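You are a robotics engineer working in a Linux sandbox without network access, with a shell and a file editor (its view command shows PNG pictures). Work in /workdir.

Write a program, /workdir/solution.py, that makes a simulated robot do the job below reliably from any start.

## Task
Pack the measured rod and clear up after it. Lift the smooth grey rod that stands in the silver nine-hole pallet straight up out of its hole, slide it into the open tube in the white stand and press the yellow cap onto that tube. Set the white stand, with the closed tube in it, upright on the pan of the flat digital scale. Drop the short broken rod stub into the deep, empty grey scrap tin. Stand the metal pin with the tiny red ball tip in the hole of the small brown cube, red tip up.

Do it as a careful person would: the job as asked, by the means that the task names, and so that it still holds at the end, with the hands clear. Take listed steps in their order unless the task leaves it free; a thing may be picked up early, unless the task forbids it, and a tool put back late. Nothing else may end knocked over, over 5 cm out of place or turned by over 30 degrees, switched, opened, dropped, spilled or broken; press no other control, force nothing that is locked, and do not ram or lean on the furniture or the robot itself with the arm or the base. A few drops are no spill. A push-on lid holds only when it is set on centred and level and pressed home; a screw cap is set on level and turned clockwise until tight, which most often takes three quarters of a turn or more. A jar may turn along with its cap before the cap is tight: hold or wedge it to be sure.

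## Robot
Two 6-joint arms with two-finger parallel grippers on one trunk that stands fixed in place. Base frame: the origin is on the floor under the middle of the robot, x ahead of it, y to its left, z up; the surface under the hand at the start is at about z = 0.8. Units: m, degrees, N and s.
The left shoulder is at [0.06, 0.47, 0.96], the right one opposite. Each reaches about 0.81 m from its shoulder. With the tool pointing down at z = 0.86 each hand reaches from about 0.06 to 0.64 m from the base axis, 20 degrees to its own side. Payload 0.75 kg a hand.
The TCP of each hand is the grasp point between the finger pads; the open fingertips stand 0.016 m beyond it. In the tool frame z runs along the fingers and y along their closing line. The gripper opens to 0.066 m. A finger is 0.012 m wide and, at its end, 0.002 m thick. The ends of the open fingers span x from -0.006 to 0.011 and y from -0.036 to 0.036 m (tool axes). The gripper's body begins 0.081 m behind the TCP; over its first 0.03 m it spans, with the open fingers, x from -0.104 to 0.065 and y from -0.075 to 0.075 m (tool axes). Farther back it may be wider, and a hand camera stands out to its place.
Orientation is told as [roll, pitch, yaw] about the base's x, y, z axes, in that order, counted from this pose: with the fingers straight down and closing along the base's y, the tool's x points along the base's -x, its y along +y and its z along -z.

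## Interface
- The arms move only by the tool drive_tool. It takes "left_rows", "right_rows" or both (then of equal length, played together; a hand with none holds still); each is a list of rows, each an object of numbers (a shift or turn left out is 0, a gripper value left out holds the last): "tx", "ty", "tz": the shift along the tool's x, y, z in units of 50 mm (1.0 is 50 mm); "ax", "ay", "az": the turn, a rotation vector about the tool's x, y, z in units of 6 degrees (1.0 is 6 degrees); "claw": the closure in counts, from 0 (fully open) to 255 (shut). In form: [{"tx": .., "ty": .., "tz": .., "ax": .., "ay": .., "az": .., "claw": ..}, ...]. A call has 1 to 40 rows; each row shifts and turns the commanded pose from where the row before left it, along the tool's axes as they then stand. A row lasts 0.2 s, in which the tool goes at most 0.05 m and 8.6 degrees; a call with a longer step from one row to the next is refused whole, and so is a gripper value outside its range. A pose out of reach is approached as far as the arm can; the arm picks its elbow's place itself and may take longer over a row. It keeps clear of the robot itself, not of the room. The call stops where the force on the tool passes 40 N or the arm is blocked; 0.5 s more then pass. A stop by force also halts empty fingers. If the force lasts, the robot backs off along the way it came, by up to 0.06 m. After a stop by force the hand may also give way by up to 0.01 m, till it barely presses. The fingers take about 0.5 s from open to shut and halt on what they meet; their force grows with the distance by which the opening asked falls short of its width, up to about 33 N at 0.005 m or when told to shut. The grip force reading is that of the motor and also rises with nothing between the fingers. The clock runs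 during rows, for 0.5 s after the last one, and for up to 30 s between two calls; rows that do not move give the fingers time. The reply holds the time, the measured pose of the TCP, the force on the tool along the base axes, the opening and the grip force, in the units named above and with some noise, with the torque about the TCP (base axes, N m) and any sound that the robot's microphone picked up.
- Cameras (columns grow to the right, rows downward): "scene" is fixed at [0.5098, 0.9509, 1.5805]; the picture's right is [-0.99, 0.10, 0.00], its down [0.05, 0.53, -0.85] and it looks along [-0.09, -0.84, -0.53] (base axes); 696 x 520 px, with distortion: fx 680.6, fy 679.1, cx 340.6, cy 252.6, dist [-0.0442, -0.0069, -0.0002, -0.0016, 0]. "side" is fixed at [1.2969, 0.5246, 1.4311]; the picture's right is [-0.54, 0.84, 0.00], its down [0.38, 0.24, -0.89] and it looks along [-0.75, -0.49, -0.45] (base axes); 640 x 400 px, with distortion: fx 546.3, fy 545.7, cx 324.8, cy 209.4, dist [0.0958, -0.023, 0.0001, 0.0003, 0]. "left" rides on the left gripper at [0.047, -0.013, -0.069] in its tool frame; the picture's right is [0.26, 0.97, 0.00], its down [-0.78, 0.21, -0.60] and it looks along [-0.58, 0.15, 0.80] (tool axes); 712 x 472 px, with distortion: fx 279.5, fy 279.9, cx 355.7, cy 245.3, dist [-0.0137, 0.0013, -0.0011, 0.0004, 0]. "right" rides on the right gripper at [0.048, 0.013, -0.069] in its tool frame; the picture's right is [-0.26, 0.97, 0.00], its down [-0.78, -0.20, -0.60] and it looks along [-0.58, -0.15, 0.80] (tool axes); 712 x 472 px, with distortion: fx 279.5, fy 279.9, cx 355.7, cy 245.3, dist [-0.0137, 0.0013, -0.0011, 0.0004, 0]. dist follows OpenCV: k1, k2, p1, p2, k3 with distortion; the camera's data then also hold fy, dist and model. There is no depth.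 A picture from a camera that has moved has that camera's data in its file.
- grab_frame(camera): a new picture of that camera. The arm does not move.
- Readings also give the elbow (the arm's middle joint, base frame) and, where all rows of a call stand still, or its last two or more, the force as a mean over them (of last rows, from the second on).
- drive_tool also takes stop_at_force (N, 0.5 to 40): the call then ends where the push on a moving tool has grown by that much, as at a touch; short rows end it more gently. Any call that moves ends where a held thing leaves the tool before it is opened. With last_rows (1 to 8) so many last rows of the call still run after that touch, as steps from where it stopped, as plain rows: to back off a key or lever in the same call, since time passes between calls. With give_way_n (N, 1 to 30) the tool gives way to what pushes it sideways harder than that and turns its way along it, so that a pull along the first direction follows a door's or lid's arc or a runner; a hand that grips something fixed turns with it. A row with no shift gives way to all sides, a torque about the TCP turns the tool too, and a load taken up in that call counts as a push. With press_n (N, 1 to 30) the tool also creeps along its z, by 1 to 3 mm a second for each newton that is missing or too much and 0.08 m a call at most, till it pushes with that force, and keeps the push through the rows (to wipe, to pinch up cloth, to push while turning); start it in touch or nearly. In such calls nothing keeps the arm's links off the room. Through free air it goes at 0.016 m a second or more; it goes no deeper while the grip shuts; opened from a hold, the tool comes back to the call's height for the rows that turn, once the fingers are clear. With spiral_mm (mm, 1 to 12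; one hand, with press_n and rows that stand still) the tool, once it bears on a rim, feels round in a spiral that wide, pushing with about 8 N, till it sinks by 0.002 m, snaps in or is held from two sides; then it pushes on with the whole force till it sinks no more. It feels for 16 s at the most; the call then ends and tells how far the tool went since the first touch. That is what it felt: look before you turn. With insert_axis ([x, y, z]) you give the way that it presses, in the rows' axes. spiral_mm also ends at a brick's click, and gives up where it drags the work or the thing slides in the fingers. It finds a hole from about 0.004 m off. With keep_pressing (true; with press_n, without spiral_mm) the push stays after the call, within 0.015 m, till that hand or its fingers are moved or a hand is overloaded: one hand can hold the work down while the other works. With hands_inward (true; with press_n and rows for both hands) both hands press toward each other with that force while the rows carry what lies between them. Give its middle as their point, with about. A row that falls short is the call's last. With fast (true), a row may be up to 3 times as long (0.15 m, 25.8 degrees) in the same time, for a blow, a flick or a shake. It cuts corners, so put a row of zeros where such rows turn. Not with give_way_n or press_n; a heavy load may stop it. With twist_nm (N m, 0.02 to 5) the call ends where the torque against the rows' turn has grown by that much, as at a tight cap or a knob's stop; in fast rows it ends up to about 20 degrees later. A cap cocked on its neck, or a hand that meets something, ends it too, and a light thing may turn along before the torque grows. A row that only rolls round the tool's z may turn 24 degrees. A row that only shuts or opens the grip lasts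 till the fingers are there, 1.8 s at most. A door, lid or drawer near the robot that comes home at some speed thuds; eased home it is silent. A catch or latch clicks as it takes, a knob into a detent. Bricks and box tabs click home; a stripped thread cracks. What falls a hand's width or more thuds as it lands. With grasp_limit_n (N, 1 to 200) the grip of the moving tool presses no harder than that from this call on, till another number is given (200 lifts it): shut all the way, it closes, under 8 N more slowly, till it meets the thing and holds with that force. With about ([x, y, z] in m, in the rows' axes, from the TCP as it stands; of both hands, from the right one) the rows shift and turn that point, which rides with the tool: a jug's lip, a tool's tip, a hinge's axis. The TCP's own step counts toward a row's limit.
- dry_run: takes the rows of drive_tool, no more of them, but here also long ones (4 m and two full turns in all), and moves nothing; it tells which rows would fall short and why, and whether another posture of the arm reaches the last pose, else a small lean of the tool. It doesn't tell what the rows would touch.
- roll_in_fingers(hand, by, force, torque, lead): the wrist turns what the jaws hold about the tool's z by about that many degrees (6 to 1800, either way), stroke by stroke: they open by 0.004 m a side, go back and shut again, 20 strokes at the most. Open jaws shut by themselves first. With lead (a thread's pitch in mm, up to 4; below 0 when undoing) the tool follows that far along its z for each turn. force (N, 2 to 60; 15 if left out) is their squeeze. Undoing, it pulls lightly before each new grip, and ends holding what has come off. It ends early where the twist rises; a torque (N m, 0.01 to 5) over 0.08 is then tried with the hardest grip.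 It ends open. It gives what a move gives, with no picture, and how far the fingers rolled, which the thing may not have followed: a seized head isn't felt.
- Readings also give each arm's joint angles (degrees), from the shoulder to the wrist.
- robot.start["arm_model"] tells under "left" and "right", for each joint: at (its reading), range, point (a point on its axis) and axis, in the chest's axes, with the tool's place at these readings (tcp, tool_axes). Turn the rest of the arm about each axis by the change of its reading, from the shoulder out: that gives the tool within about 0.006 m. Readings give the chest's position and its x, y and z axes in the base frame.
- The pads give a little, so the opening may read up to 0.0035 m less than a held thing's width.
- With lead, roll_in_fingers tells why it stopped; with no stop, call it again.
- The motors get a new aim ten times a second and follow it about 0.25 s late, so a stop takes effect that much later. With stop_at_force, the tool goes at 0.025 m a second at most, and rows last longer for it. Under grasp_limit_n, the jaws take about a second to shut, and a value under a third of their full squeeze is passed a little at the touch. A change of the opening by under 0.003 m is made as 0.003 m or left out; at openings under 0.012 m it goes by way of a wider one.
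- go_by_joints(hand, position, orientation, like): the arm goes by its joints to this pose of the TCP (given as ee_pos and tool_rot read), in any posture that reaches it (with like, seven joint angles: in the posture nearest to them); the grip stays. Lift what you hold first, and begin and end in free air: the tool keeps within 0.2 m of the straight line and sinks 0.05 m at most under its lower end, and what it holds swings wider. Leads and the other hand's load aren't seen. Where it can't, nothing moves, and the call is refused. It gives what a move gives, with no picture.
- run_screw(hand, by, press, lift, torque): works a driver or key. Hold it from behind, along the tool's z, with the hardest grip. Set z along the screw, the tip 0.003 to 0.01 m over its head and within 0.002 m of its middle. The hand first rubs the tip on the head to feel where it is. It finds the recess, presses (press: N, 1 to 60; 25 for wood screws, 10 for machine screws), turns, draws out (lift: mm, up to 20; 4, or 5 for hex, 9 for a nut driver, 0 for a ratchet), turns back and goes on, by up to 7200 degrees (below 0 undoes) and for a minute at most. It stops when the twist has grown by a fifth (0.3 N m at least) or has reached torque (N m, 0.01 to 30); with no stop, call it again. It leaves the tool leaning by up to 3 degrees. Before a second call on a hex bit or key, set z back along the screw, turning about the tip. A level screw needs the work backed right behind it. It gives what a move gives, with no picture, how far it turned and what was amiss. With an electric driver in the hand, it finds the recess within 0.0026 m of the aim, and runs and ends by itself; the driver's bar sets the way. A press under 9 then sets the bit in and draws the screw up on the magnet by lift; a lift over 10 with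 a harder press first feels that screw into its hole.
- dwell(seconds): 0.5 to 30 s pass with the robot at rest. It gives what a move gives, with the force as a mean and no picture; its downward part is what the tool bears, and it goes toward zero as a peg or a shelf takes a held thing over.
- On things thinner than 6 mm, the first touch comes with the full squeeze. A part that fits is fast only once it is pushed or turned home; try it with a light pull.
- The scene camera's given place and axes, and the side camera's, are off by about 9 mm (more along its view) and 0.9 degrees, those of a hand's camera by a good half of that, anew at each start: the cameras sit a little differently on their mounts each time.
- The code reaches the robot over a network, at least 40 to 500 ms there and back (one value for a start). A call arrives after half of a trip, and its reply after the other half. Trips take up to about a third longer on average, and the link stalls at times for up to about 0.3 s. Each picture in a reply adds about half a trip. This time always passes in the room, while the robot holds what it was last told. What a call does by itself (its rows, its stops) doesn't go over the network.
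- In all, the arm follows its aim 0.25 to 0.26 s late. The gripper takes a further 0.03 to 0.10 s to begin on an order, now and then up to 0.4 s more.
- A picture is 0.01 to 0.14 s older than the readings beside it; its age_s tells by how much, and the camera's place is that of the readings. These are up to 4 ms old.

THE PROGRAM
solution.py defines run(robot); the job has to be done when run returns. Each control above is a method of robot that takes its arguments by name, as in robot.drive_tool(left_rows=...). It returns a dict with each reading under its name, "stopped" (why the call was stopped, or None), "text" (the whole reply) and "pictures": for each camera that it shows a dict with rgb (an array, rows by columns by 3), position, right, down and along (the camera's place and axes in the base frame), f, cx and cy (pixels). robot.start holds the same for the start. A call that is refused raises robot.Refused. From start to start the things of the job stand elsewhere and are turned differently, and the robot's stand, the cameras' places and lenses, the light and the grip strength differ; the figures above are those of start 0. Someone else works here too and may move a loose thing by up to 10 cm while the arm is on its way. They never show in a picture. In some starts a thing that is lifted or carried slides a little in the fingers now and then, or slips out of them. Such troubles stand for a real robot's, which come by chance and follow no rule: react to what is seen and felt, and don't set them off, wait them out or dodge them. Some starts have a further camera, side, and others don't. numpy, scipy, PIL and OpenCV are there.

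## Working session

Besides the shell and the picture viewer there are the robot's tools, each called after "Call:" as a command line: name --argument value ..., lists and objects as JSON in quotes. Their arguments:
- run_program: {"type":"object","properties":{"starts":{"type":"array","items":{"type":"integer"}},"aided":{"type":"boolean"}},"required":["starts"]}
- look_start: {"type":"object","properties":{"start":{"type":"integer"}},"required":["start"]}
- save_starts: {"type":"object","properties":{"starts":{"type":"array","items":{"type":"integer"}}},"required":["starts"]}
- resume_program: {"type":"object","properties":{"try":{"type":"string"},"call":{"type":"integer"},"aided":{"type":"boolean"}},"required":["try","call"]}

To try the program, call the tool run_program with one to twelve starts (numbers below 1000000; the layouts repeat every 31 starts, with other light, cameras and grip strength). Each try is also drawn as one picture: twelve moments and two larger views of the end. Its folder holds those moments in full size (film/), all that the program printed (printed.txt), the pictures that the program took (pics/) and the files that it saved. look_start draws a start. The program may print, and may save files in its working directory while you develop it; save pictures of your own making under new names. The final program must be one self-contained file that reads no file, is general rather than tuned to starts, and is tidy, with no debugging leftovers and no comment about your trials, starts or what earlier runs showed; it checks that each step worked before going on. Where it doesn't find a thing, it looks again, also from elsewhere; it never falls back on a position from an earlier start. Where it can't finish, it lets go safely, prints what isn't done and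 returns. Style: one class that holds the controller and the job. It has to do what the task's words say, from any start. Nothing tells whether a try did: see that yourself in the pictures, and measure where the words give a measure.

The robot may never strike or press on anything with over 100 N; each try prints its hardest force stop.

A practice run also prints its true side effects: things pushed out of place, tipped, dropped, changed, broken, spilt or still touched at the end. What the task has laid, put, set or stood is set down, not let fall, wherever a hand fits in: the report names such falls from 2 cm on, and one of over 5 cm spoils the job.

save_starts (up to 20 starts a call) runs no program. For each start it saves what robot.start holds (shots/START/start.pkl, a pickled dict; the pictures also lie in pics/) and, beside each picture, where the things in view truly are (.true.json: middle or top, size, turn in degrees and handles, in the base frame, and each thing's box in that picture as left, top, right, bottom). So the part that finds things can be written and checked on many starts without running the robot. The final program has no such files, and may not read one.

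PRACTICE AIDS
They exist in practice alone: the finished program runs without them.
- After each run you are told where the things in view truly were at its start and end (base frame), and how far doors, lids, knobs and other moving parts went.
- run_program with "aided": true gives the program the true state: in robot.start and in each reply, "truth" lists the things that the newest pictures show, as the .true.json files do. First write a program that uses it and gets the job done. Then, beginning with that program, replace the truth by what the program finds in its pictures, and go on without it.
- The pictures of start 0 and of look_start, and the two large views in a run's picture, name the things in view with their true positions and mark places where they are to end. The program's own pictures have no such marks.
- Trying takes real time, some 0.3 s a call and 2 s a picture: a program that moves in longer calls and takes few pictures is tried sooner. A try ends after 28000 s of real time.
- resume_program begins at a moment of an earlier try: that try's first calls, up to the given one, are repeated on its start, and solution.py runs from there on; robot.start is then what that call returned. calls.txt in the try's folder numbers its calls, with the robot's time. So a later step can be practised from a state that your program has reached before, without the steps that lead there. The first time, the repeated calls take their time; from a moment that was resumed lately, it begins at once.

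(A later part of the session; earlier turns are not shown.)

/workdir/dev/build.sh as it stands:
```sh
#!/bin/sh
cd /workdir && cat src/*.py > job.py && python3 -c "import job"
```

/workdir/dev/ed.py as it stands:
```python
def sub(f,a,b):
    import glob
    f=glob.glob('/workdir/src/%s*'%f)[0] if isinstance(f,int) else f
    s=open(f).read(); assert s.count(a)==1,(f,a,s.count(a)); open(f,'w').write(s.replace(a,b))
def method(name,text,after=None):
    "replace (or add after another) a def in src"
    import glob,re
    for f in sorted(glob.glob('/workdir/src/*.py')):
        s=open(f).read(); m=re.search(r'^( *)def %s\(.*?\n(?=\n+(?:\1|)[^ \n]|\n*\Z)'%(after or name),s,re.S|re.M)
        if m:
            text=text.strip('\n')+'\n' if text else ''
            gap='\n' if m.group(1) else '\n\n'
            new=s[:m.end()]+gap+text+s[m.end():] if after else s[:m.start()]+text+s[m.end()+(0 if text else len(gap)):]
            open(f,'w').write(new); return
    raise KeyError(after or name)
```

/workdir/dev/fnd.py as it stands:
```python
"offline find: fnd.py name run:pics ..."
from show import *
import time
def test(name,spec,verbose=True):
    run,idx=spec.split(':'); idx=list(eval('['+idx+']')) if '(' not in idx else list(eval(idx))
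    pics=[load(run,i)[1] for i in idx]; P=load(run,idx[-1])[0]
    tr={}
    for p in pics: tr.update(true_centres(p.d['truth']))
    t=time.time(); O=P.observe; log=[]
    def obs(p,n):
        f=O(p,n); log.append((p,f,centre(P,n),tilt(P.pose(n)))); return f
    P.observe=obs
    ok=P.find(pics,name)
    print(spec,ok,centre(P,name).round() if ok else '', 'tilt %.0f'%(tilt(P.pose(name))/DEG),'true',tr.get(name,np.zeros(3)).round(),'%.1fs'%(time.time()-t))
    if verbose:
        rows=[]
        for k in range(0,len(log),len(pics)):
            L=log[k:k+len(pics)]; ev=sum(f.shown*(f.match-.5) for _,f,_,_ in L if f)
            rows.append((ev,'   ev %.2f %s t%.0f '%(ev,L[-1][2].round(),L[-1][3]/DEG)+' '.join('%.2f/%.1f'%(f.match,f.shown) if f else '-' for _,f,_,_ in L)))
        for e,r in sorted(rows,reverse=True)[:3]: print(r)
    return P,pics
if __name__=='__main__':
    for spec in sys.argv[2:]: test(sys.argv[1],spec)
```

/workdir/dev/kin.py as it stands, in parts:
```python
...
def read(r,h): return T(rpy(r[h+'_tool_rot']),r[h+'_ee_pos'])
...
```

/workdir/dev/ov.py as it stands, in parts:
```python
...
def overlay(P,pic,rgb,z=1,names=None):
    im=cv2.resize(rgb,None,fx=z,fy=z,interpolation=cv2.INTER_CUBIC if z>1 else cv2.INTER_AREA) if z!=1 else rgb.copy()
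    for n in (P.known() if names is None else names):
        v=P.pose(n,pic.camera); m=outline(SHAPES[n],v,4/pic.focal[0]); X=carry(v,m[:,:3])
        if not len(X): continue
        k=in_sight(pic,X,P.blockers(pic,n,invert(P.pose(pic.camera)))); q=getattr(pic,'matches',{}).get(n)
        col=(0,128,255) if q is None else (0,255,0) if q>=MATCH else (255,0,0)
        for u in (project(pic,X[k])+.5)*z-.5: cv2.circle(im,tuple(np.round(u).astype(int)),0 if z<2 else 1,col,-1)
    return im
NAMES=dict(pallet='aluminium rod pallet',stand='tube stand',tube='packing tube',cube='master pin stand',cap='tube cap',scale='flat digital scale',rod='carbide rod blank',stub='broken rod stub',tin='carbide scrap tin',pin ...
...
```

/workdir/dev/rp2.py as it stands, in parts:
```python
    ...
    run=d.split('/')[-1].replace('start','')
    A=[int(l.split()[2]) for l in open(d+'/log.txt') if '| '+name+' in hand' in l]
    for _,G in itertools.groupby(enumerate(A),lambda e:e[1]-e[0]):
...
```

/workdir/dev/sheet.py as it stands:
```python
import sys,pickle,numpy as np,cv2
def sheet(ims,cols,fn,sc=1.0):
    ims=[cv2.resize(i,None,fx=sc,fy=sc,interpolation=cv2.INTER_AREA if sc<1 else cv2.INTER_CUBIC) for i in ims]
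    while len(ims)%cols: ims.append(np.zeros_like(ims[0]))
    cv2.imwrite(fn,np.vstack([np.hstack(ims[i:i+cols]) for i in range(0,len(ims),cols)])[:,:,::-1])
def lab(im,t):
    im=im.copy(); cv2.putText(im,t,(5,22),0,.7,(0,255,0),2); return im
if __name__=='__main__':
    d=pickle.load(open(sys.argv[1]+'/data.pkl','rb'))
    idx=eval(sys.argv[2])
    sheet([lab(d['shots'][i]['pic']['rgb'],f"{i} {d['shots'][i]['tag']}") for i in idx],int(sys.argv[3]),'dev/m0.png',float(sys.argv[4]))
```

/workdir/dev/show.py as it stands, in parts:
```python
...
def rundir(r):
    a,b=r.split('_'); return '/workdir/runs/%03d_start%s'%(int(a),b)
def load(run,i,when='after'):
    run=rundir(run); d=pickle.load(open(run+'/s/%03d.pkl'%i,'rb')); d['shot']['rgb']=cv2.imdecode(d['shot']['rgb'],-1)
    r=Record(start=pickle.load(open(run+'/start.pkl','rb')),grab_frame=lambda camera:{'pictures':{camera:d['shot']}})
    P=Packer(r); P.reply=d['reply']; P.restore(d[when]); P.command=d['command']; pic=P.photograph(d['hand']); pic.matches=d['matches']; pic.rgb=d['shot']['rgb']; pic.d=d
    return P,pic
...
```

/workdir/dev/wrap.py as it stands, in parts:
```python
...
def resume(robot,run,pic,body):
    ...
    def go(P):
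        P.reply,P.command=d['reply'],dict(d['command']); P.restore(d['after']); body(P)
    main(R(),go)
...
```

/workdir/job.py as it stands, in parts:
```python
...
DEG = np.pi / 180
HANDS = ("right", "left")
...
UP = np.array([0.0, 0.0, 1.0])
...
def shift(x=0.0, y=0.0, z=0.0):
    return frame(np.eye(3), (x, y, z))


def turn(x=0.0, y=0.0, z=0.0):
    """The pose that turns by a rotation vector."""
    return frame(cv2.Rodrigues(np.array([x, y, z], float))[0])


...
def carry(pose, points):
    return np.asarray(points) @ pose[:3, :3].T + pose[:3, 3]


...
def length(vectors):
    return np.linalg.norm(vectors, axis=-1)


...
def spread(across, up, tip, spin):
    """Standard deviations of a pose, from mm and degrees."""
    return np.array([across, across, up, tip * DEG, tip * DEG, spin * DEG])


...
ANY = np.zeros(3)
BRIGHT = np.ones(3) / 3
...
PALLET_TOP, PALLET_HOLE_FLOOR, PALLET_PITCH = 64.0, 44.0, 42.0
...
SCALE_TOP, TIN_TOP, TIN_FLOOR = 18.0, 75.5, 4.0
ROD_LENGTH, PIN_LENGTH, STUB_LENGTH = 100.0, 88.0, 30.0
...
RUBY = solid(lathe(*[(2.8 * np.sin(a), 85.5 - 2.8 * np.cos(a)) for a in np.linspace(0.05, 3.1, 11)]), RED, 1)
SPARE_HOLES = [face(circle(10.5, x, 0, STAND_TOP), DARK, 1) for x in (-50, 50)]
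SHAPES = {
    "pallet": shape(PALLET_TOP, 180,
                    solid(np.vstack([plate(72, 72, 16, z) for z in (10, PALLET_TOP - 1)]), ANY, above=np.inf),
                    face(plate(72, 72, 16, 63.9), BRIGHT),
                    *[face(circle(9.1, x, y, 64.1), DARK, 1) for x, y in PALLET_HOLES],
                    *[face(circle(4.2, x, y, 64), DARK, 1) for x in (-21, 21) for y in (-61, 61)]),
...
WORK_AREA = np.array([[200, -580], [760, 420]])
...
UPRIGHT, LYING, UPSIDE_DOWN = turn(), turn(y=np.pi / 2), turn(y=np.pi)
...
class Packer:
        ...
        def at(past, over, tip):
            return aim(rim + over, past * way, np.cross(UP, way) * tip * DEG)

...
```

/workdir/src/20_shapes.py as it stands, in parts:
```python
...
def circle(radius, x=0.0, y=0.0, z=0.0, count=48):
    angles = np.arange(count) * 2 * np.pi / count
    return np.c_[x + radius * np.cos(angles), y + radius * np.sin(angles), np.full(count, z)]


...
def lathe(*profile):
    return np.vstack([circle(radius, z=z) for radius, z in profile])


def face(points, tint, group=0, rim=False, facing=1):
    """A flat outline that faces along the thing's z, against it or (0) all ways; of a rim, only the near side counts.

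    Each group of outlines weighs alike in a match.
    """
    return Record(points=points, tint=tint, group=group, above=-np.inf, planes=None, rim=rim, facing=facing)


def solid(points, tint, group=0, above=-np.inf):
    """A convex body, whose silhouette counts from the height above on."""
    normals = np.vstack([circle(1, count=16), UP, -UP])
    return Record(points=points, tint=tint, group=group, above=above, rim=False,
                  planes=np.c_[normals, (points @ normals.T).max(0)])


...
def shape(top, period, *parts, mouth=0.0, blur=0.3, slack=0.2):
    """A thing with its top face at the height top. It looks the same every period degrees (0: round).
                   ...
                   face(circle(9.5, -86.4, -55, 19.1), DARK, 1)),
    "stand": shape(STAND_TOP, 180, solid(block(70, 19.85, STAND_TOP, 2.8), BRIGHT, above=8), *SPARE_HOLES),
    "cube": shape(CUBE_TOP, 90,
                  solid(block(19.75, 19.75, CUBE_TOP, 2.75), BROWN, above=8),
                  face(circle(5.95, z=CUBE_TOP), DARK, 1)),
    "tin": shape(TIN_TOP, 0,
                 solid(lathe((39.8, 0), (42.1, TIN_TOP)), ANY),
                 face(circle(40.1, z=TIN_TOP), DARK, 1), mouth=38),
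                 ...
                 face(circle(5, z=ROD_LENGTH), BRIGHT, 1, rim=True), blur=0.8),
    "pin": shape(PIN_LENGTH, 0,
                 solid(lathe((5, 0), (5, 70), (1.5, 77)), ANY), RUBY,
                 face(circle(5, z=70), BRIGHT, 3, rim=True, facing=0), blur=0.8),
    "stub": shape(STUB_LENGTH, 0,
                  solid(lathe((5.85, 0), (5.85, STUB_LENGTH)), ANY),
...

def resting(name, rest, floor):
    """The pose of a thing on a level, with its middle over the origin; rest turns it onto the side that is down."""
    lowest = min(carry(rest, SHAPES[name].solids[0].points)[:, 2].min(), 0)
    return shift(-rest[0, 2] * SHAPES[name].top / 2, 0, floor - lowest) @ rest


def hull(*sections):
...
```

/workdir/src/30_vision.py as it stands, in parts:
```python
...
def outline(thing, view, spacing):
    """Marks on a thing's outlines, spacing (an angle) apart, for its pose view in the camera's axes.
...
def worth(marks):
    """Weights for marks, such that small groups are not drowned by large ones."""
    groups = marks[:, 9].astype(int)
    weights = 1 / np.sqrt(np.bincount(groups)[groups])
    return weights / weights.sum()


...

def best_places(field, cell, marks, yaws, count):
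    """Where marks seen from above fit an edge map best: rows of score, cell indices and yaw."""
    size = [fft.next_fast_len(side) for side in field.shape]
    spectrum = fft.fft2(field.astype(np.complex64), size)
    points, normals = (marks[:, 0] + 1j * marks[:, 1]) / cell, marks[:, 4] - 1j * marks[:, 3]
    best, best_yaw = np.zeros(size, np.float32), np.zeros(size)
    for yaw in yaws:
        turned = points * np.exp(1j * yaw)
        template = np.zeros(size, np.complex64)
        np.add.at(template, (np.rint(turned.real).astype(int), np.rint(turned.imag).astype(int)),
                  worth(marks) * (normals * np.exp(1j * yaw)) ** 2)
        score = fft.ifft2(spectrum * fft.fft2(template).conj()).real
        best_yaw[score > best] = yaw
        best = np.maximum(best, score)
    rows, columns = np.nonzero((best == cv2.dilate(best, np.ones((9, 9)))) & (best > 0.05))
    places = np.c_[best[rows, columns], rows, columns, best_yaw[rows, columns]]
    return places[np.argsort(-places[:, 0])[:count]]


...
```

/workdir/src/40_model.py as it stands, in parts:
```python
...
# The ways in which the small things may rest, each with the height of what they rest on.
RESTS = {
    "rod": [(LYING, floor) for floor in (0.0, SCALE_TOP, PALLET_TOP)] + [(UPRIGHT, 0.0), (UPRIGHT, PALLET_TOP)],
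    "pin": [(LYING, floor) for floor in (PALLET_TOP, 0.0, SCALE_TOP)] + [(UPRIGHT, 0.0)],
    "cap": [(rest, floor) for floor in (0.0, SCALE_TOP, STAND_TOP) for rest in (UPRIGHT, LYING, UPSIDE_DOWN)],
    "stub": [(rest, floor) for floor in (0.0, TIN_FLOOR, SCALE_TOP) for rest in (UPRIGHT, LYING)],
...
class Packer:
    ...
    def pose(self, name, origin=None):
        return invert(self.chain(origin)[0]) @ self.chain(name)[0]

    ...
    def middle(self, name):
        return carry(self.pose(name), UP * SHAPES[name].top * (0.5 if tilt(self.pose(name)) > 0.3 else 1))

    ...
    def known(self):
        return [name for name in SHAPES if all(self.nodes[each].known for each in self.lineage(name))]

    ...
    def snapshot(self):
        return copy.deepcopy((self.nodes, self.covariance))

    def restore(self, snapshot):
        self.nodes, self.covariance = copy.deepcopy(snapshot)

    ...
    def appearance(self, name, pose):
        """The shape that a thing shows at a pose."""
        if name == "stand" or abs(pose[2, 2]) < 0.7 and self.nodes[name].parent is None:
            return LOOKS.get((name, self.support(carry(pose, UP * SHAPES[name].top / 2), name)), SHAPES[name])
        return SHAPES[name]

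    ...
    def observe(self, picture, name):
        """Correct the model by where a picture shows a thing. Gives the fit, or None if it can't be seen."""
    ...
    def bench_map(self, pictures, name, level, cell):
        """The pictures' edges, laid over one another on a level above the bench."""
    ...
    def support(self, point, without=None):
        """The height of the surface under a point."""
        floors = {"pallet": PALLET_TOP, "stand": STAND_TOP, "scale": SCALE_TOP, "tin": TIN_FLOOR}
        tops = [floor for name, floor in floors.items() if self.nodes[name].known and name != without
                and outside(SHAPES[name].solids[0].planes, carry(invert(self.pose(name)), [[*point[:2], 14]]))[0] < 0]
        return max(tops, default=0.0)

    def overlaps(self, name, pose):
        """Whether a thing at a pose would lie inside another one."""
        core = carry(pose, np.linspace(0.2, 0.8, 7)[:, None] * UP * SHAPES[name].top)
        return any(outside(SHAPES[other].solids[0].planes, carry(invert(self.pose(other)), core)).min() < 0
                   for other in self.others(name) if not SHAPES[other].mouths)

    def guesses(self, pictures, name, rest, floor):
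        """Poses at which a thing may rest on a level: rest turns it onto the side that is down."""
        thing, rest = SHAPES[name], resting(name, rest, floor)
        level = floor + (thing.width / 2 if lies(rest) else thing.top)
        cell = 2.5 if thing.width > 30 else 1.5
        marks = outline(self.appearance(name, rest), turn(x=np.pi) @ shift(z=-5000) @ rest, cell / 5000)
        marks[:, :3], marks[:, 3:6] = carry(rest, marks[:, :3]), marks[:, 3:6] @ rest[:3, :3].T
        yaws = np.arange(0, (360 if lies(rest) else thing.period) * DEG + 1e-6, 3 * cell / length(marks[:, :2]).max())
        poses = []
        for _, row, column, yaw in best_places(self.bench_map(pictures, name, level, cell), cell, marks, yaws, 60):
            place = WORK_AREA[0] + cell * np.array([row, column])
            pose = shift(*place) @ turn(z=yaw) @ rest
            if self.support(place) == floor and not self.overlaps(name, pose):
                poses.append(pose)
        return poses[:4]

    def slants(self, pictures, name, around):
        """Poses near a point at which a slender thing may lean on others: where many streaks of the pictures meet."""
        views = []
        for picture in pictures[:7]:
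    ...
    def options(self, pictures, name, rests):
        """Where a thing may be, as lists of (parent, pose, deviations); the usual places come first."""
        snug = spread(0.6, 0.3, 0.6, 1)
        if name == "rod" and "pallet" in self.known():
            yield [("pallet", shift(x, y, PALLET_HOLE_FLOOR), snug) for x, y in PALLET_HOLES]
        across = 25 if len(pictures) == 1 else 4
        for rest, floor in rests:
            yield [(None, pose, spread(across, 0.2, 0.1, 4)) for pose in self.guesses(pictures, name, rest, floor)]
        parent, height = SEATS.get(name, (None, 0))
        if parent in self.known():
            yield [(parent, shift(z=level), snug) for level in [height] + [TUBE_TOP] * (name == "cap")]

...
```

View /workdir/dev/m0.png

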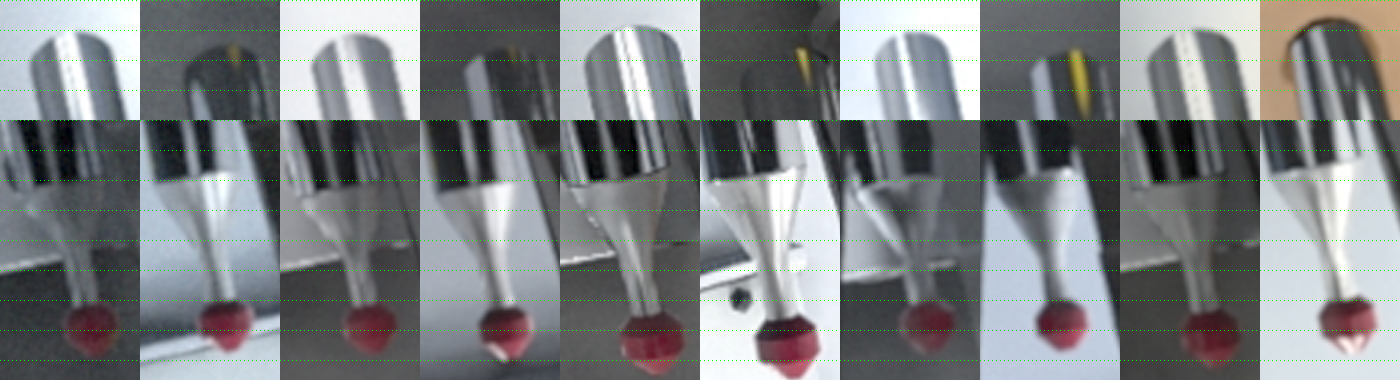

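```bash
cd /workdir/dev; grep "pin in hand" ../runs/024_start43/log.txt ../runs/023_start30/log.txt | cut -c1-150; cat > t6.py <<'EOF'
from show import *
R=[]
for d in sorted(glob.glob('/workdir/runs/024_start4[1-9]')+glob.glob('/workdir/runs/020_start*')):
    run=d.split('/')[-1].replace('start','')
    A=[int(l.split()[2]) for l in open(d+'/log.txt') if 'PIC' in l and ' pin ' in l and 'pin in hand' not in l]
    for i in A:
        P,p=load(run,i); dist=length(P.pose('pin',p.camera)[:3,3])
        if dist>300: continue
        b=P.snapshot(); ms=[]
        for parts in (FULL[:2],FULL):
            SHAPES['pin'].parts=parts; f=P.observe(p,'pin'); P.restore(b); ms.append(f.match if f else np.nan)
        R.append((dist,P.nodes['pin'].parent=='cube',*ms))
R=np.array(R)
for c in(0,1):
    for a,b in((0,140),(140,220),(220,300)):
        k=(R[:,0]>a)&(R[:,0]<=b)&(R[:,1]==c)
        if k.any(): print(c,a,b,k.sum(),np.nanpercentile(R[k,2],[5,20,50]).round(2),np.nanpercentile(R[k,3],[5,20,50]).round(2))
EOF
sed -i '1a FULL=SHAPES["pin"].parts' t6.py; ./py t6.py
```

```text
../runs/024_start43/log.txt:232   PIC 50 r pallet 0.91 pin 0.81 | pin in hand [35.5 -0.3 42.7] ax [49.4 0.2]
../runs/024_start43/log.txt:236  PIC 51 r pallet 0.81 cube 0.95 pin 0.81 | pin in hand [33.0 0.1 46.6] ax [44.9 0.1]
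../runs/024_start43/log.txt:244   PIC 52 r cube 1.00 pin 0.75 | pin in hand [33.3 0.1 46.4] ax [45.2 0.1]
../runs/024_start43/log.txt:261   PIC 53 r cube 1.00 pin 0.69 | pin in hand [33.3 0.1 46.4] ax [45.2 0.1]
../runs/023_start30/log.txt:504   PIC 90 r pallet 0.90 pin 0.75 | pin in hand [35.6 -0.2 42.7] ax [49.3 0.1]
../runs/023_start30/log.txt:509  PIC 91 r pallet 0.84 cube 1.00 pin 0.47 | pin in hand [35.6 -0.2 42.6] ax [49.3 0.1]
../runs/023_start30/log.txt:516   PIC 92 r cube 1.00 pin 0.64 | pin in hand [36.5 -0.0 41.1] ax [50.9 0.0]
../runs/023_start30/log.txt:531   PIC 93 r pallet 0.68 cube 0.87 pin 0.74 | pin in hand [37.8 0.1 39.7] ax [54.2 -0.0]
0 0 140 22 [0.77 0.8  0.85] [0.7  0.74 0.79]
0 140 220 22 [0.02 0.07 0.78] [0.02 0.11 0.74]
0 220 300 50 [0.05 0.62 0.72] [0.05 0.6  0.69]
1 0 140 1 [0.72 0.72 0.72] [0.83 0.83 0.83]
1 140 220 13 [0.65 0.74 0.8 ] [0.67 0.72 0.76]
```

```bash
cd /workdir/dev; cat > /tmp/e12.py <<'EOF'
from ed import *
sub(20,'''    "pin": shape(PIN_LENGTH, 0,
                 solid(lathe((5, 0), (5, 70), (1.5, 77)), ANY), RUBY,
                 face(circle(5, z=70), BRIGHT, 3, rim=True, facing=0), blur=0.8),
''','''    "pin": shape(PIN_LENGTH, 0, solid(lathe((5, 0), (5, 70), (1.5, 77)), ANY), RUBY, blur=0.8),
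''')
sub(20,'''*SPARE_HOLES),
}
''','''*SPARE_HOLES),
}
# The shank of the held pin mirrors the dark fingers, and stands out against its cone.
HELD_PIN = shape(PIN_LENGTH, 0, SHAPES["pin"].parts[0], solid(RUBY.points, ANY, 1),
                 face(circle(5, z=70), BRIGHT, 3, rim=True, facing=0), blur=0.8, slack=0.3)
''')
sub(40,'''        if name == "stand" or abs(pose[2, 2]) < 0.7 and''','''        if name == "pin" and self.nodes[name].parent in HANDS:
            return HELD_PIN
        if name == "stand" or abs(pose[2, 2]) < 0.7 and''')
sub('/workdir/dev/ov.py','outline(SHAPES[n],','outline(P.appearance(n,P.pose(n)),')
EOF
./py /tmp/e12.py; ./build.sh; ./py rp2.py pin cube 019 020 023 024; W=150 ./lg 24_44 238 330 '\. [rl] '
```

```text
020_10 64:0.75 35.5 42.2 a50 h29 | 65:0.75 35.4 42.5 a49 h36 | *66:0.71 35.4 44.8 a48 h8 | 67:0.80 35.4 45.3 a48 h-12 | 68:0.80 35.5 45.5 a48 h23 | 69:0.81 35.6 45.5 a47 h12 | 70:0.82 35.6 45.5 a47 h-11
020_14 103:0.78 40.0 52.6 a44 h29 | *104:0.66 33.3 58.7 a36 h37 | 105:0.61 33.3 58.6 a36 h11 | *106:0.67 31.7 57.9 a36 h-1 | 107:0.67 32.3 57.4 a37 h22 | *108:0.83 37.8 53.0 a43 h12 | 109:0.79 37.7 53.0 a42 h-11
023_28 67:0.80 36.0 42.3 a50 h29 | *68:0.81 32.9 45.8 a45 h34 | 69:0.81 33.8 45.5 a45 h11 | 70:0.77 33.7 45.8 a45 h-11
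023_30 90:0.79 35.7 42.8 a49 h29 | *91:0.78 32.9 46.3 a45 h35 | 92:0.81 32.8 46.4 a45 h8 | *93:0.73 36.9 40.9 a53 h-11
024_40 121:0.49 42.8 26.4 a75 h-35 | 122:0.71 42.6 27.2 a74 h31 | 123:0.60 42.4 27.5 a74 h99 | 124:0.74 42.4 27.6 a74 h9 | 125:0.43 42.4 27.6 a74 h-4 | *126:0.71 38.1 30.5 a69 h23 | 127:0.72 37.8 31.2 a68 h10
024_43 50:0.75 35.5 42.7 a49 h29 | *51:0.78 33.1 46.7 a45 h35 | 52:0.79 33.3 46.5 a45 h11 | 53:0.83 33.3 46.6 a45 h-12
024_45 80:0.78 40.6 52.6 a45 h29 | 81:0.68 40.6 52.6 a45 h35 | 82:0.78 40.6 52.6 a45 h11 | *83:0.74 38.1 55.4 a41 h-12
174 pics; match pct [0.44 0.6  0.75]
238 PIC 51 l pallet 0.60 scale 0.94 stand 0.96 cap 0.97 tube 0.82 pin 0.86 tin 0.90 
238 > find stub
238 < find False 
240 PIC 52 l pallet 0.70 scale 1.00 stand 0.97 cube 0.98 pin 0.85 tin 0.90 
240 > find stub
240 < find True 
240 > stand_pin
240 > plan pin
240 JOINTS plan pin r 6.2 h54 g26 rel45 roll0 0s
240 > pick pin 8
243 PIC 53 r pallet 0.90 pin 0.02 
243 > relocate pin
243 > confirm pin
245 PIC 54 r pallet 0.96 stand 0.95 cube 1.00 pin 0.04 
247 PIC 55 r pallet 0.92 cube 1.00 pin 0.01 
249 PIC 56 r pallet 0.88 scale 0.96 stand 0.97 pin 0.04 
249 < confirm False
249 > search pin
251 PIC 57 r pallet 0.95 scale 0.99 stand 0.71 
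253 PIC 58 r pallet 0.96 scale 0.98 stand 0.72 cube 0.94 
255 PIC 59 r pallet 0.98 scale 1.00 stand 0.60 cube 1.00 cap 0.97 tube 1.00 
257 PIC 60 r pallet 0.87 scale 1.00 stand 0.71 cube 0.81 tin 0.89 
257 > find pin
257 < find False cpu 2.5
259 PIC 61 r pallet 0.92 cube 0.91 
261 PIC 62 r pallet 0.95 stand 0.86 cube 1.00 
264 PIC 63 r pallet 0.95 cube 0.97 
264 > find pin
264 < find True cpu 3.7
266 PIC 64 r pallet 0.86 scale 0.83 stand 0.97 tin 0.84 cap 1.00 tube 0.78 pin 0.75 
269 PIC 65 r pallet 0.92 pin 0.83 
269 SETBACK the pin has been moved.
269 > stand_pin
269 > plan pin
269 > relocate pin
269 > confirm pin
272 PIC 66 r pallet 0.89 scale 0.83 stand 0.97 tin 0.84 cap 0.93 tube 0.81 pin 0.79 
272 < confirm True
272 > plan pin
272 > plan pin
272 JOINTS plan pin r 19.3 h12 g26 rel90 roll12 1s
272 > pick pin 8
274 PIC 67 r pin 0.81 
274 > steer right
276 > slide right 8
278 < slide 2.1 
279 PIC 68 r pin 0.81 
279 > slide right 3
282 < slide 0.8 
282 > slide right 1.5
287 < slide 3.5 
289 PIC 69 r pin 0.37 | pin in hand [13.2 0.0 12.6] ax [90.0 -0.0]
289 > slide right 7
292 < slide 0.8 
292 < pick right 
292 JOINTS pick pin [ 0 53 52 -6 88 -107]
293 > steer right
294 > slide right 5
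296 < slide 1.6 
296 > slide right 2
302 < slide 12.6 
302 > release right pin 50
306 PIC 70 r scale 0.96 cube 0.95 pin 0.10 
306 > relocate pin
306 > confirm pin
308 PIC 71 r scale 0.95 stand 0.97 cube 1.00 tin 0.89 pin 0.06 
310 PIC 72 r pallet 0.00!59 scale 1.00 stand 1.00 cube 0.96 pin 0.05 
313 PIC 73 r scale 1.00 stand 0.87 cube 1.00 tin 0.72 cap 0.91 tube 0.94 pin 0.05 
313 < confirm False
313 > search pin
315 PIC 74 r pallet 0.40!30 scale 1.00 tin 0.64 
317 PIC 75 r pallet 0.00!117 scale 0.98 cube 1.00 
319 PIC 76 r pallet 0.00!126 scale 1.00 stand 0.97 cube 0.95 tin 0.67 cap 0.91 tube 0.88 
321 PIC 77 r pallet 0.31!38 scale 1.00 stand 0.95 cube 1.00 tin 0.84 
321 > find pin
321 < find True cpu 1.5
323 PIC 78 r pallet 0.00!114 scale 0.98 stand 0.96 cap 0.91 tube 0.83 pin 0.78 
325 PIC 79 r scale 0.96 stand 0.78 cube 1.00 pin 0.75 
325 SETBACK the pin had to be set down anew for a better grip.
325 > stand_pin
325 > plan pin
325 JOINTS plan pin r 12.4 h54 g26 rel80 roll-0 0s
325 > pick pin 8
328 PIC 80 r scale 0.79 cube 0.92 pin 0.83 
328 > steer right
329 > slide right 8
```

```bash
cd /workdir/dev; ./py show.py "24_44:65,67,69,70,71,72,78,80 24_40:100" 3 0.7; W=170 ./lg 24_44 292 306
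```

```text
292 . r 3 [585.6 -486.8 26.3] lag [6.8 -2.2 22.7] gap 8.6 Fz -9 miss [1.1 0.3 0.8] rot [0.8 0.3 -0.0] 
292 < slide 0.8 
292 < pick right 
292 JOINTS pick pin [ 0 53 52 -6 88 -107]
293 . r 25 [394.6 -215.2 48.9] lag [-1.9 -2.8 -5.3] gap 8.6 Fz 7 
293 > steer right
294 . r 2 [393.8 -217.0 35.2] lag [-0.8 -4.1 -5.2] gap 9.0 Fz 6 miss [0.5 -0.8 0.3] rot [-0.0 -0.1 0.2] 
294 > slide right 5
295 . r 1 [393.1 -218.2 30.7] lag [-0.4 -3.1 -5.1] gap 9.0 Fz 6 miss [1.8 -0.2 -7.1] rot [0.1 -0.1 0.3] 
296 . r 3 [394.0 -218.2 25.2] lag [-0.3 -2.6 -4.6] gap 9.0 Fz 6 miss [1.2 0.3 -1.6] rot [0.1 -0.1 0.2] 
296 < slide 1.6 
296 > slide right 2
297 . r 1 [394.0 -218.4 22.6] lag [-0.9 -2.8 -4.5] gap 9.0 Fz 6 miss [1.3 0.5 -19.0] rot [0.1 -0.1 0.2] 
298 . r 2 [393.6 -218.7 20.3] lag [-0.1 -1.9 -4.2] gap 9.0 Fz 5 miss [1.8 0.5 -16.7] rot [0.3 -0.1 0.2] 
299 . r 2 [393.3 -219.1 17.0] lag [0.9 -0.7 -2.9] gap 9.0 Fz 5 miss [2.3 0.6 -13.4] rot [0.5 0.0 0.2] 
300 . r 2 [393.3 -219.0 16.2] lag [1.7 0.2 -4.1] gap 9.0 Fz 9 miss [2.2 0.5 -12.6] rot [0.6 0.0 0.2] 
301 . r 2 [393.5 -218.9 16.2] lag [2.3 1.1 -6.1] gap 9.0 Fz 11 miss [2.0 0.6 -12.6] rot [0.5 0.0 0.2] 
302 . r 2 [393.8 -218.7 16.2] lag [2.7 1.8 -8.1] gap 8.6 Fz 16 miss [1.7 0.6 -12.6] rot [0.6 0.0 0.1] 
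302 < slide 12.6 
302 > release right pin 50
303 . r 1 [393.9 -218.7 16.2] lag [1.5 1.2 4.3] gap 9.0 Fz -2 
304 . r 0 [393.9 -219.6 16.2] lag [1.4 2.1 4.2] gap 25.3 Fz 1 
305 . r 7 [392.6 -220.0 89.4] lag [3.6 4.8 15.3] gap 25.9 Fz -9 
306 PIC 70 r scale 0.96 cube 0.95 pin 0.10 
306 > relocate pin
306 > confirm pin
```

View /workdir/dev/m0.png

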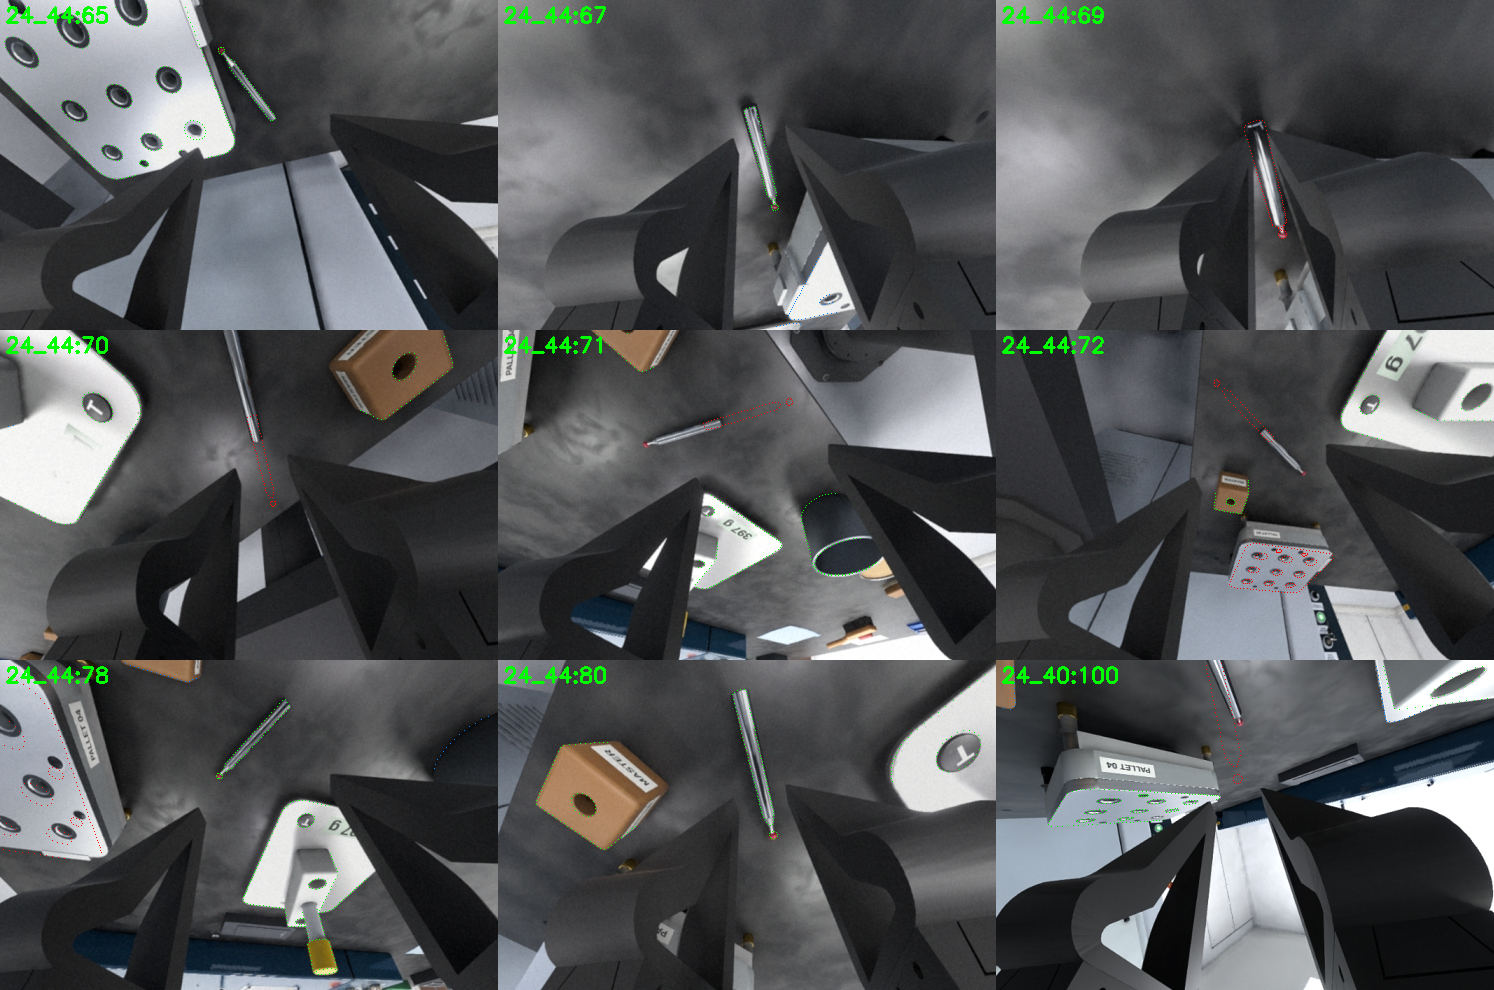

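```bash
cd /workdir/dev; cat > t7.py <<'EOF'
from show import *
for d in sorted(glob.glob('/workdir/runs/01[6-9]_start*')+glob.glob('/workdir/runs/02*_start*')):
    run=d.split('/')[-1].replace('start','')
    try: L=open(d+'/log.txt').read().split('\n')
    except: continue
    for k,l in enumerate(L):
        if 'held thing left' in l and not any('DROP' in x for x in L[k-6:k]):
            prev=[x for x in L[:k] if 'in hand' in x]
            if not prev: continue
            name=prev[-1].split('| ')[1].split()[0]; i=int(prev[-1].split()[2])
            def tr(I):
                for j in I:
                    try: t=pickle.load(open(d+'/s/%03d.pkl'%j,'rb'))['truth']
                    except: return None
                    for a in t or []:
                        if a['name']==NAMES[name]: return a
            a,b=tr(range(i,0,-1)),tr(range(i+1,i+9))
            if a and b: print(run,name,l.split('stopped in')[1][:7],(1000*(np.array(b['centre'])-a['centre'])).round(),'z',round(b['centre'][2]*1000-800),{k:v for k,v in b.items() if k in('turn','turn_deg','yaw')})
EOF
./py t7.py
```

```text
016_22 pin  row 8  [-88. 181. -64.] z 5 {'yaw': -157.0}
017_11 stand  row 6  [-5. -1.  0.] z 20 {'yaw': 177.0}
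017_22 stand  row 5  [-9.  1.  0.] z 20 {'yaw': -179.0}
019_10 stand  row 5  [-4.  8.  0.] z 20 {'yaw': -179.0}
019_10 stand  row 5  [-4.  3.  0.] z 20 {'yaw': -177.0}
019_16 rod  row 5  [ 44. -47. -51.] z 43 {'yaw': 31.0}
023_21 pin  row 6  [1. 9. 0.] z 5 {'yaw': 178.0}
023_23 stand  row 9  [23. 95. 18.] z 38 {'yaw': -174.0}
024_40 stub  row 7  [40. -7. -9.] z 6 {'yaw': -96.0}
024_45 stand  row 6  [ 4. 46.  0.] z 20 {'yaw': -180.0}
```

```bash
cd /workdir/dev; W=150 ./lg 24_41 143 172 '\. [rl] .*miss'; for s in 40 41 42 43 44 45 46 47 48 49; do grep "JOINTS plan stand\|JOINTS pick stand\|JOINTS release" ../runs/024_start$s/log.txt | head -3 | tr -s ' ' | tr '\n' ' '; echo; done
```

```text
143 . r 1 [548.5 -172.8 110.5] lag [-0.6 0.2 2.3] gap 22.8 Fz -4 
144 . r 0 [548.4 -172.8 110.4] lag [-0.5 0.2 2.4] gap 47.8 Fz -2 
145 . r 4 [543.9 -175.3 146.6] lag [1.8 -2.2 22.6] gap 47.8 Fz -9 
146 PIC 33 r scale 0.92 stand 1.00 cap 0.99 
146 > weigh_stand
146 > relocate scale
146 > confirm scale
148 . r 40 [526.0 -72.9 124.2] lag [-0.5 -1.8 -4.8] gap 65.8 Fz 6 
149 PIC 34 r stand 1.00 tin 0.73 scale 1.00 
149 < confirm True
149 > scale_in_view
150 < scale_in_view True 
150 > plan stand
150 JOINTS plan stand r 8.1 h g60 rel35 roll-0 0s
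150 > pick stand 8
152 . r 30 [532.6 -171.6 68.8] lag [-0.1 -2.1 -5.3] gap 59.8 Fz 6 
153 PIC 36 r cap 0.84!15 tube 0.87 stand 0.99 
153 > steer right
154 > slide right 8
157 < slide 2.1 
158 PIC 37 r cap 0.64 tube 0.90 stand 0.97 
158 > slide right 3
161 < slide 0.3 
162 . r 0 [533.7 -173.7 30.2] lag [-2.6 -0.8 -4.2] gap 39.8 Fz 4 
163 PIC 38 r stand 0.95 cap 0.76 tube 0.93 | stand in hand [3.4 0.5 33.8] ax [34.3 -0.5]
163 > slide right 7
167 < slide 1.0 
167 < pick right 
167 JOINTS pick stand [ 40 35 89 -41 36 68]
168 . r 15 [556.6 -43.3 66.6] lag [1.4 1.2 8.1] gap 39.8 Fz -3 
169 PIC 39 r cap 0.66 tube 0.84 stand 0.90 | stand in hand [3.3 0.5 34.0] ax [34.1 -0.5]
169 > scale_in_view
170 < scale_in_view True 
170 > steer right 3
170 > slide right 5
198 JOINTS plan stand r 13.7 h g60 rel45 roll0 0s 216 JOINTS pick stand [ 50 45 74 -52 42 82] 230 JOINTS release stand [47 46 56 -3 33 3] 
150 JOINTS plan stand r 8.1 h g60 rel35 roll-0 0s 167 JOINTS pick stand [ 40 35 89 -41 36 68] 180 JOINTS release stand [ 44 40 59 -13 49 19] 
148 JOINTS plan stand r 13.2 h g60 rel40 roll0 0s 168 JOINTS pick stand [ 47 42 77 -43 42 77] 181 JOINTS release stand [44 43 57 1 41 2] 
147 JOINTS plan stand r 7.6 h g60 rel35 roll1 0s 167 JOINTS pick stand [ 37 32 94 -40 35 66] 183 JOINTS release stand [ 45 36 69 -28 46 44] 
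177 JOINTS plan stand r 6.5 h g60 rel35 roll0 0s 194 JOINTS pick stand [ 31 28 102 -42 28 67] 208 JOINTS release stand [ 40 34 72 -21 46 39] 
144 JOINTS plan stand r 7.6 h g60 rel35 roll0 0s 161 JOINTS pick stand [ 38 32 96 -44 31 71] 185 JOINTS plan stand None inf 0s 
151 JOINTS plan stand r 7.9 h g60 rel35 roll0 0s 169 JOINTS pick stand [ 48 31 96 -46 36 77] 184 JOINTS release stand [ 37 38 65 27 48 -54] 
213 JOINTS plan stand r 6.7 h g60 rel35 roll-0 0s 230 JOINTS pick stand [ 34 30 97 -37 30 67] 245 JOINTS release stand [ 43 36 67 -19 47 41] 
150 JOINTS plan stand r 6.3 h g60 rel35 roll0 0s 165 JOINTS pick stand [ 42 26 105 -48 31 81] 179 JOINTS release stand [ 49 35 70 -28 48 50] 
149 JOINTS plan stand r 9.3 h g60 rel40 roll-0 0s 167 JOINTS pick stand [ 42 37 87 -48 37 71] 180 JOINTS release stand [ 45 41 62 -16 42 18] 
```

```bash
cd /workdir/dev; cp -r ../src /tmp/src_024; cat > /tmp/e13.py <<'EOF'
from ed import *
method('slants',''); method('streaks',''); method('meet','')
method('best_places','''
def best_places(fields, layers, cell, marks, yaws):
    """Where marks seen from above best fit the edge maps of their layers: rows of score, cell indices and yaw."""
    size = [fft.next_fast_len(side) for side in fields[0].shape]
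    spectra = fft.fft2(np.array(fields, np.complex64), size)
    points, normals = (marks[:, 0] + 1j * marks[:, 1]) / cell, marks[:, 4] - 1j * marks[:, 3]
    best, best_yaw = np.zeros(size, np.float32), np.zeros(size)
    for yaw in yaws:
        turned = np.rint(points * np.exp(1j * yaw))
        template = np.zeros_like(spectra)
        np.add.at(template, (layers, turned.real.astype(int), turned.imag.astype(int)),
                  worth(marks) * (normals * np.exp(1j * yaw)) ** 2)
        score = fft.ifft2((spectra * fft.fft2(template).conj()).sum(0)).real
        best_yaw[score > best] = yaw
        best = np.maximum(best, score)
    rows, columns = np.nonzero((best == cv2.dilate(best, np.ones((9, 9)))) & (best > 0.05))
    places = np.c_[best[rows, columns], rows, columns, best_yaw[rows, columns]]
    return places[np.argsort(-places[:, 0])[:60]]
''')
method('guesses','''
    def guesses(self, pictures, name, rest, floor):
        """Poses at which a thing may rest on a level: rest turns it onto the side that is down."""
        thing, rest = SHAPES[name], resting(name, rest, floor)
        cell = 2.5 if thing.width > 30 else 1.5
        marks = outline(self.appearance(name, rest), turn(x=np.pi) @ shift(z=-5000) @ rest, cell / 5000)
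        heights = carry(rest, marks[:, :3] * (UP if thing.period == 0 else 1))[:, 2]
        levels, layers = np.unique(np.median(heights) + 8 * np.rint((heights - np.median(heights)) / 8), return_inverse=True)
        fields = [self.bench_map(pictures, name, level, cell) for level in levels]
        marks[:, :3], marks[:, 3:6] = carry(rest, marks[:, :3]), marks[:, 3:6] @ rest[:3, :3].T
        yaws = np.arange(0, (thing.period if stands(rest) else 360) * DEG + 1e-6, 3 * cell / length(marks[:, :2]).max())
        poses = []
        for _, row, column, yaw in best_places(fields, layers, cell, marks, yaws):
            place = WORK_AREA[0] + cell * np.array([row, column])
            pose = shift(*place) @ turn(z=yaw) @ rest
            if self.support(place) == floor and not self.overlaps(name, pose):
                poses.append(pose)
        return poses[:4]
''')
method('stands','''
def stands(pose):
    return abs(pose[2, 2]) > 0.997
''',after='lies')
method('resting','''
def resting(name, rest, floor):
    """The pose of a thing on a level, with its middle over the origin; rest turns it onto the side that is down."""
    lowest = min(carry(rest, SHAPES[name].solids[0].points)[:, 2].min(), 0)
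    return shift(*-rest[:2, 2] * SHAPES[name].top / 2, floor - lowest) @ rest
''')
sub(40,'''            yield [(None, pose, spread(across, 0.2, 0.1, 4)) for pose in self.guesses(pictures, name, rest, floor)]
''','''            doubt = spread(across, 4, 4, 4) if 0.01 < abs(rest[2, 2]) < 0.999 else spread(across, 0.2, 0.1, 4)
            yield [(None, pose, doubt) for pose in self.guesses(pictures, name, rest, floor)]
''')
sub(40,'''    "rod": [(LYING, floor) for floor in (0.0, SCALE_TOP, PALLET_TOP)] + [(UPRIGHT, 0.0), (UPRIGHT, PALLET_TOP)],
    "pin": [(LYING, floor) for floor in (PALLET_TOP, 0.0, SCALE_TOP)] + [(UPRIGHT, 0.0)],
''','''    "rod": [(rest, floor) for rest in (LYING, UPRIGHT) for floor in (0.0, SCALE_TOP, PALLET_TOP)] + LEANING,
    "pin": [(LYING, floor) for floor in (PALLET_TOP, 0.0, SCALE_TOP)] + [(UPRIGHT, 0.0)] + LEANING
           + [(rest @ UPSIDE_DOWN, floor) for rest, floor in LEANING],
''')
sub(40,'''RESTS = {
''','''LEANING = [(turn(y=82 * DEG), PALLET_TOP)] + [(turn(y=angle * DEG), 0.0) for angle in (79, 67, 55, 43, 31, 19)]
RESTS = {
''')
EOF
./py /tmp/e13.py; ./build.sh; tail -5 ../src/30_vision.py | cat -A | cut -c1-60; ./py fnd.py rod "19_16:range(22,26)" "23_29:range(22,26)" "23_28:range(23,27)" "18_0:range(37,41)" "23_30:range(22,26)"
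```

```text
    rows, columns = np.nonzero((best == cv2.dilate(best, np.
    places = np.c_[best[rows, columns], rows, columns, best_
    return places[np.argsort(-places[:, 0])[:60]]$
$
$
19_16:range(22,26) True [ 565. -211.    5.] tilt 90 true [ 563. -389.   43.] 0.8s
   ev 0.34 [ 565. -211.    5.] t90 - 0.86/0.5 0.92/0.4 -
   ev 0.08 [ 592. -155.    5.] t90 - 0.61/0.7 - -
   ev -0.02 [ 608. -179.    5.] t90 - 0.38/1.0 0.52/0.7 0.65/0.5
23_29:range(22,26) True [ 716. -141.    5.] tilt 90 true [ 424. -278.   74.] 0.8s
   ev 0.68 [ 716. -141.    5.] t90 0.92/0.6 - 0.73/0.7 0.86/0.8
   ev 0.62 [ 716. -159.    5.] t90 0.93/0.8 - 0.65/0.5 0.86/0.6
   ev 0.38 [ 716. -175.    5.] t90 0.73/1.0 - 0.43/0.4 0.86/0.5
23_28:range(23,27) True [ 535. -347.   50.] tilt 0 true [ 539. -352.   50.] 2.2s
   ev 1.61 [ 535. -347.   50.] t0 0.93/1.0 0.93/1.0 0.82/1.0 0.92/1.0
   ev 0.22 [ 449. -514.   69.] t90 0.77/0.6 0.36/0.6 - 0.74/0.6
   ev 0.15 [ 609. -210.    5.] t90 0.75/0.6 - - -
18_0:range(37,41) True [ 517. -132.    5.] tilt 90 true [ 514. -125.    5.] 0.7s
   ev 0.82 [ 517. -132.    5.] t90 0.84/1.0 0.72/0.4 - 0.88/1.0
   ev 0.32 [ 544. -126.    5.] t90 0.72/0.8 - - 0.66/0.9
   ev 0.00 [ 477. -311.   94.] t0 - - - -
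23_30:range(22,26) True [ 613. -372.    5.] tilt 90 true [ 615. -384.    5.] 0.8s
   ev 0.58 [ 613. -372.    5.] t90 1.00/0.6 0.80/0.4 0.64/1.0 0.53/0.8
   ev 0.11 [ 703. -139.    5.] t90 0.86/0.8 0.06/1.0 - 0.84/0.8
   ev -0.10 [ 703. -118.    5.] t90 0.81/0.6 0.00/1.0 - 0.72/1.0
```

```bash
cd /workdir/dev; cat >> show.py <<'EOF'
def with_album(P,run):
    n=0
    for l in open(rundir(run)+'/log.txt'):
        if '> pack_rod' in l: break
        if ' PIC ' in l: n=int(l.split()[2])
    P.album=[load(run,i)[1] for i in range(1,n+1)]; Q=load(run,n)[0]; P.homes={k:Q.middle(k) for k in Q.known()}
EOF
sed -i 's/P=load(run,idx\[-1\])\[0\]$/P=load(run,idx[-1])[0]; with_album(P,run)/; s/f=O(p,n); log.append((p,f,centre(P,n),tilt(P.pose(n)))); return f/f=O(p,n); any(p is q for q in pics) and log.append((p,f,centre(P,n),tilt(P.pose(n)))); return f/' fnd.py
sed -i "s/P.restore(d\['after'\]); body(P)/P.restore(d['after']); import show; show.with_album(P,'%s_%s'%(a,b)); body(P)/" wrap.py
./py fnd.py rod "19_16:range(22,26)" "19_16:range(22,29)" "23_29:range(22,26)" & ./py fnd.py rod "23_28:range(23,27)" "18_0:range(37,41)" "23_30:range(22,26)"  "23_29:range(22,29)"> /tmp/a.txt; wait; cat /tmp/a.txt
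```

```text
19_16:range(22,26) False  tilt 2 true [ 563. -389.   43.] 18.9s
   ev 0.34 [ 565. -211.    5.] t90 - 0.86/0.5 0.92/0.4 -
   ev 0.15 [406. -58.  43.] t39 0.75/0.6 - - -
   ev 0.09 [ 528. -210.   34.] t55 - 0.72/0.7 0.36/0.5 -
19_16:range(22,29) False  tilt 90 true [ 563. -389.   43.] 28.8s
   ev 0.52 [ 568. -211.    5.] t90 - 0.86/0.5 0.86/0.5 - - 0.93/0.4 -
   ev 0.50 [ 543. -211.    5.] t90 - 0.86/0.5 0.92/0.3 - - 0.93/0.4 -
   ev 0.41 [ 581. -211.    5.] t90 - 1.00/0.4 0.74/0.5 - - 0.73/0.5 -
23_29:range(22,26) True [ 426. -271.   74.] tilt 79 true [ 424. -278.   74.] 20.6s
   ev 0.72 [ 708. -149.   15.] t82 0.87/0.7 - 0.74/0.6 0.94/0.7
   ev 0.68 [ 716. -141.    5.] t90 0.92/0.6 - 0.73/0.7 0.86/0.8
   ev 0.62 [ 716. -159.    5.] t90 0.93/0.8 - 0.65/0.5 0.86/0.6
23_28:range(23,27) True [ 535. -347.   50.] tilt 0 true [ 539. -352.   50.] 2.4s
   ev 1.61 [ 535. -347.   50.] t0 0.93/1.0 0.93/1.0 0.82/1.0 0.92/1.0
   ev 0.22 [ 449. -514.   69.] t90 0.77/0.6 0.36/0.6 - 0.74/0.6
   ev 0.15 [ 609. -210.    5.] t90 0.75/0.6 - - -
18_0:range(37,41) True [ 516. -132.    5.] tilt 92 true [ 514. -125.    5.] 20.0s
   ev 0.84 [ 516. -132.    5.] t92 0.68/1.0 0.82/0.5 - 1.00/1.0
   ev 0.82 [ 517. -132.    5.] t90 0.84/1.0 0.72/0.4 - 0.88/1.0
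   ev 0.32 [ 544. -126.    5.] t90 0.72/0.8 - - 0.66/0.9
23_30:range(22,26) True [ 613. -371.    6.] tilt 88 true [ 615. -384.    5.] 19.9s
   ev 0.85 [ 613. -371.    6.] t88 1.00/0.6 0.80/0.3 0.87/1.0 0.58/0.8
   ev 0.84 [ 613. -371.    6.] t87 0.97/0.6 0.80/0.4 0.87/1.0 0.58/0.8
   ev 0.74 [696. -94.  19.] t88 0.86/0.4 0.84/0.8 - 0.84/1.0
23_29:range(22,29) True [ 426. -271.   74.] tilt 79 true [ 424. -278.   74.] 28.8s
   ev 0.74 [ 516. -161.    5.] t90 0.75/0.6 0.92/0.4 0.72/0.4 0.86/0.5 - 1.00/0.4 -
   ev 0.67 [ 507. -161.    5.] t90 0.75/0.5 0.92/0.3 0.71/0.5 0.75/0.5 - 1.00/0.3 -
   ev 0.39 [ 479. -162.    5.] t90 0.75/0.6 - 0.72/0.5 0.75/0.5 - - -
```

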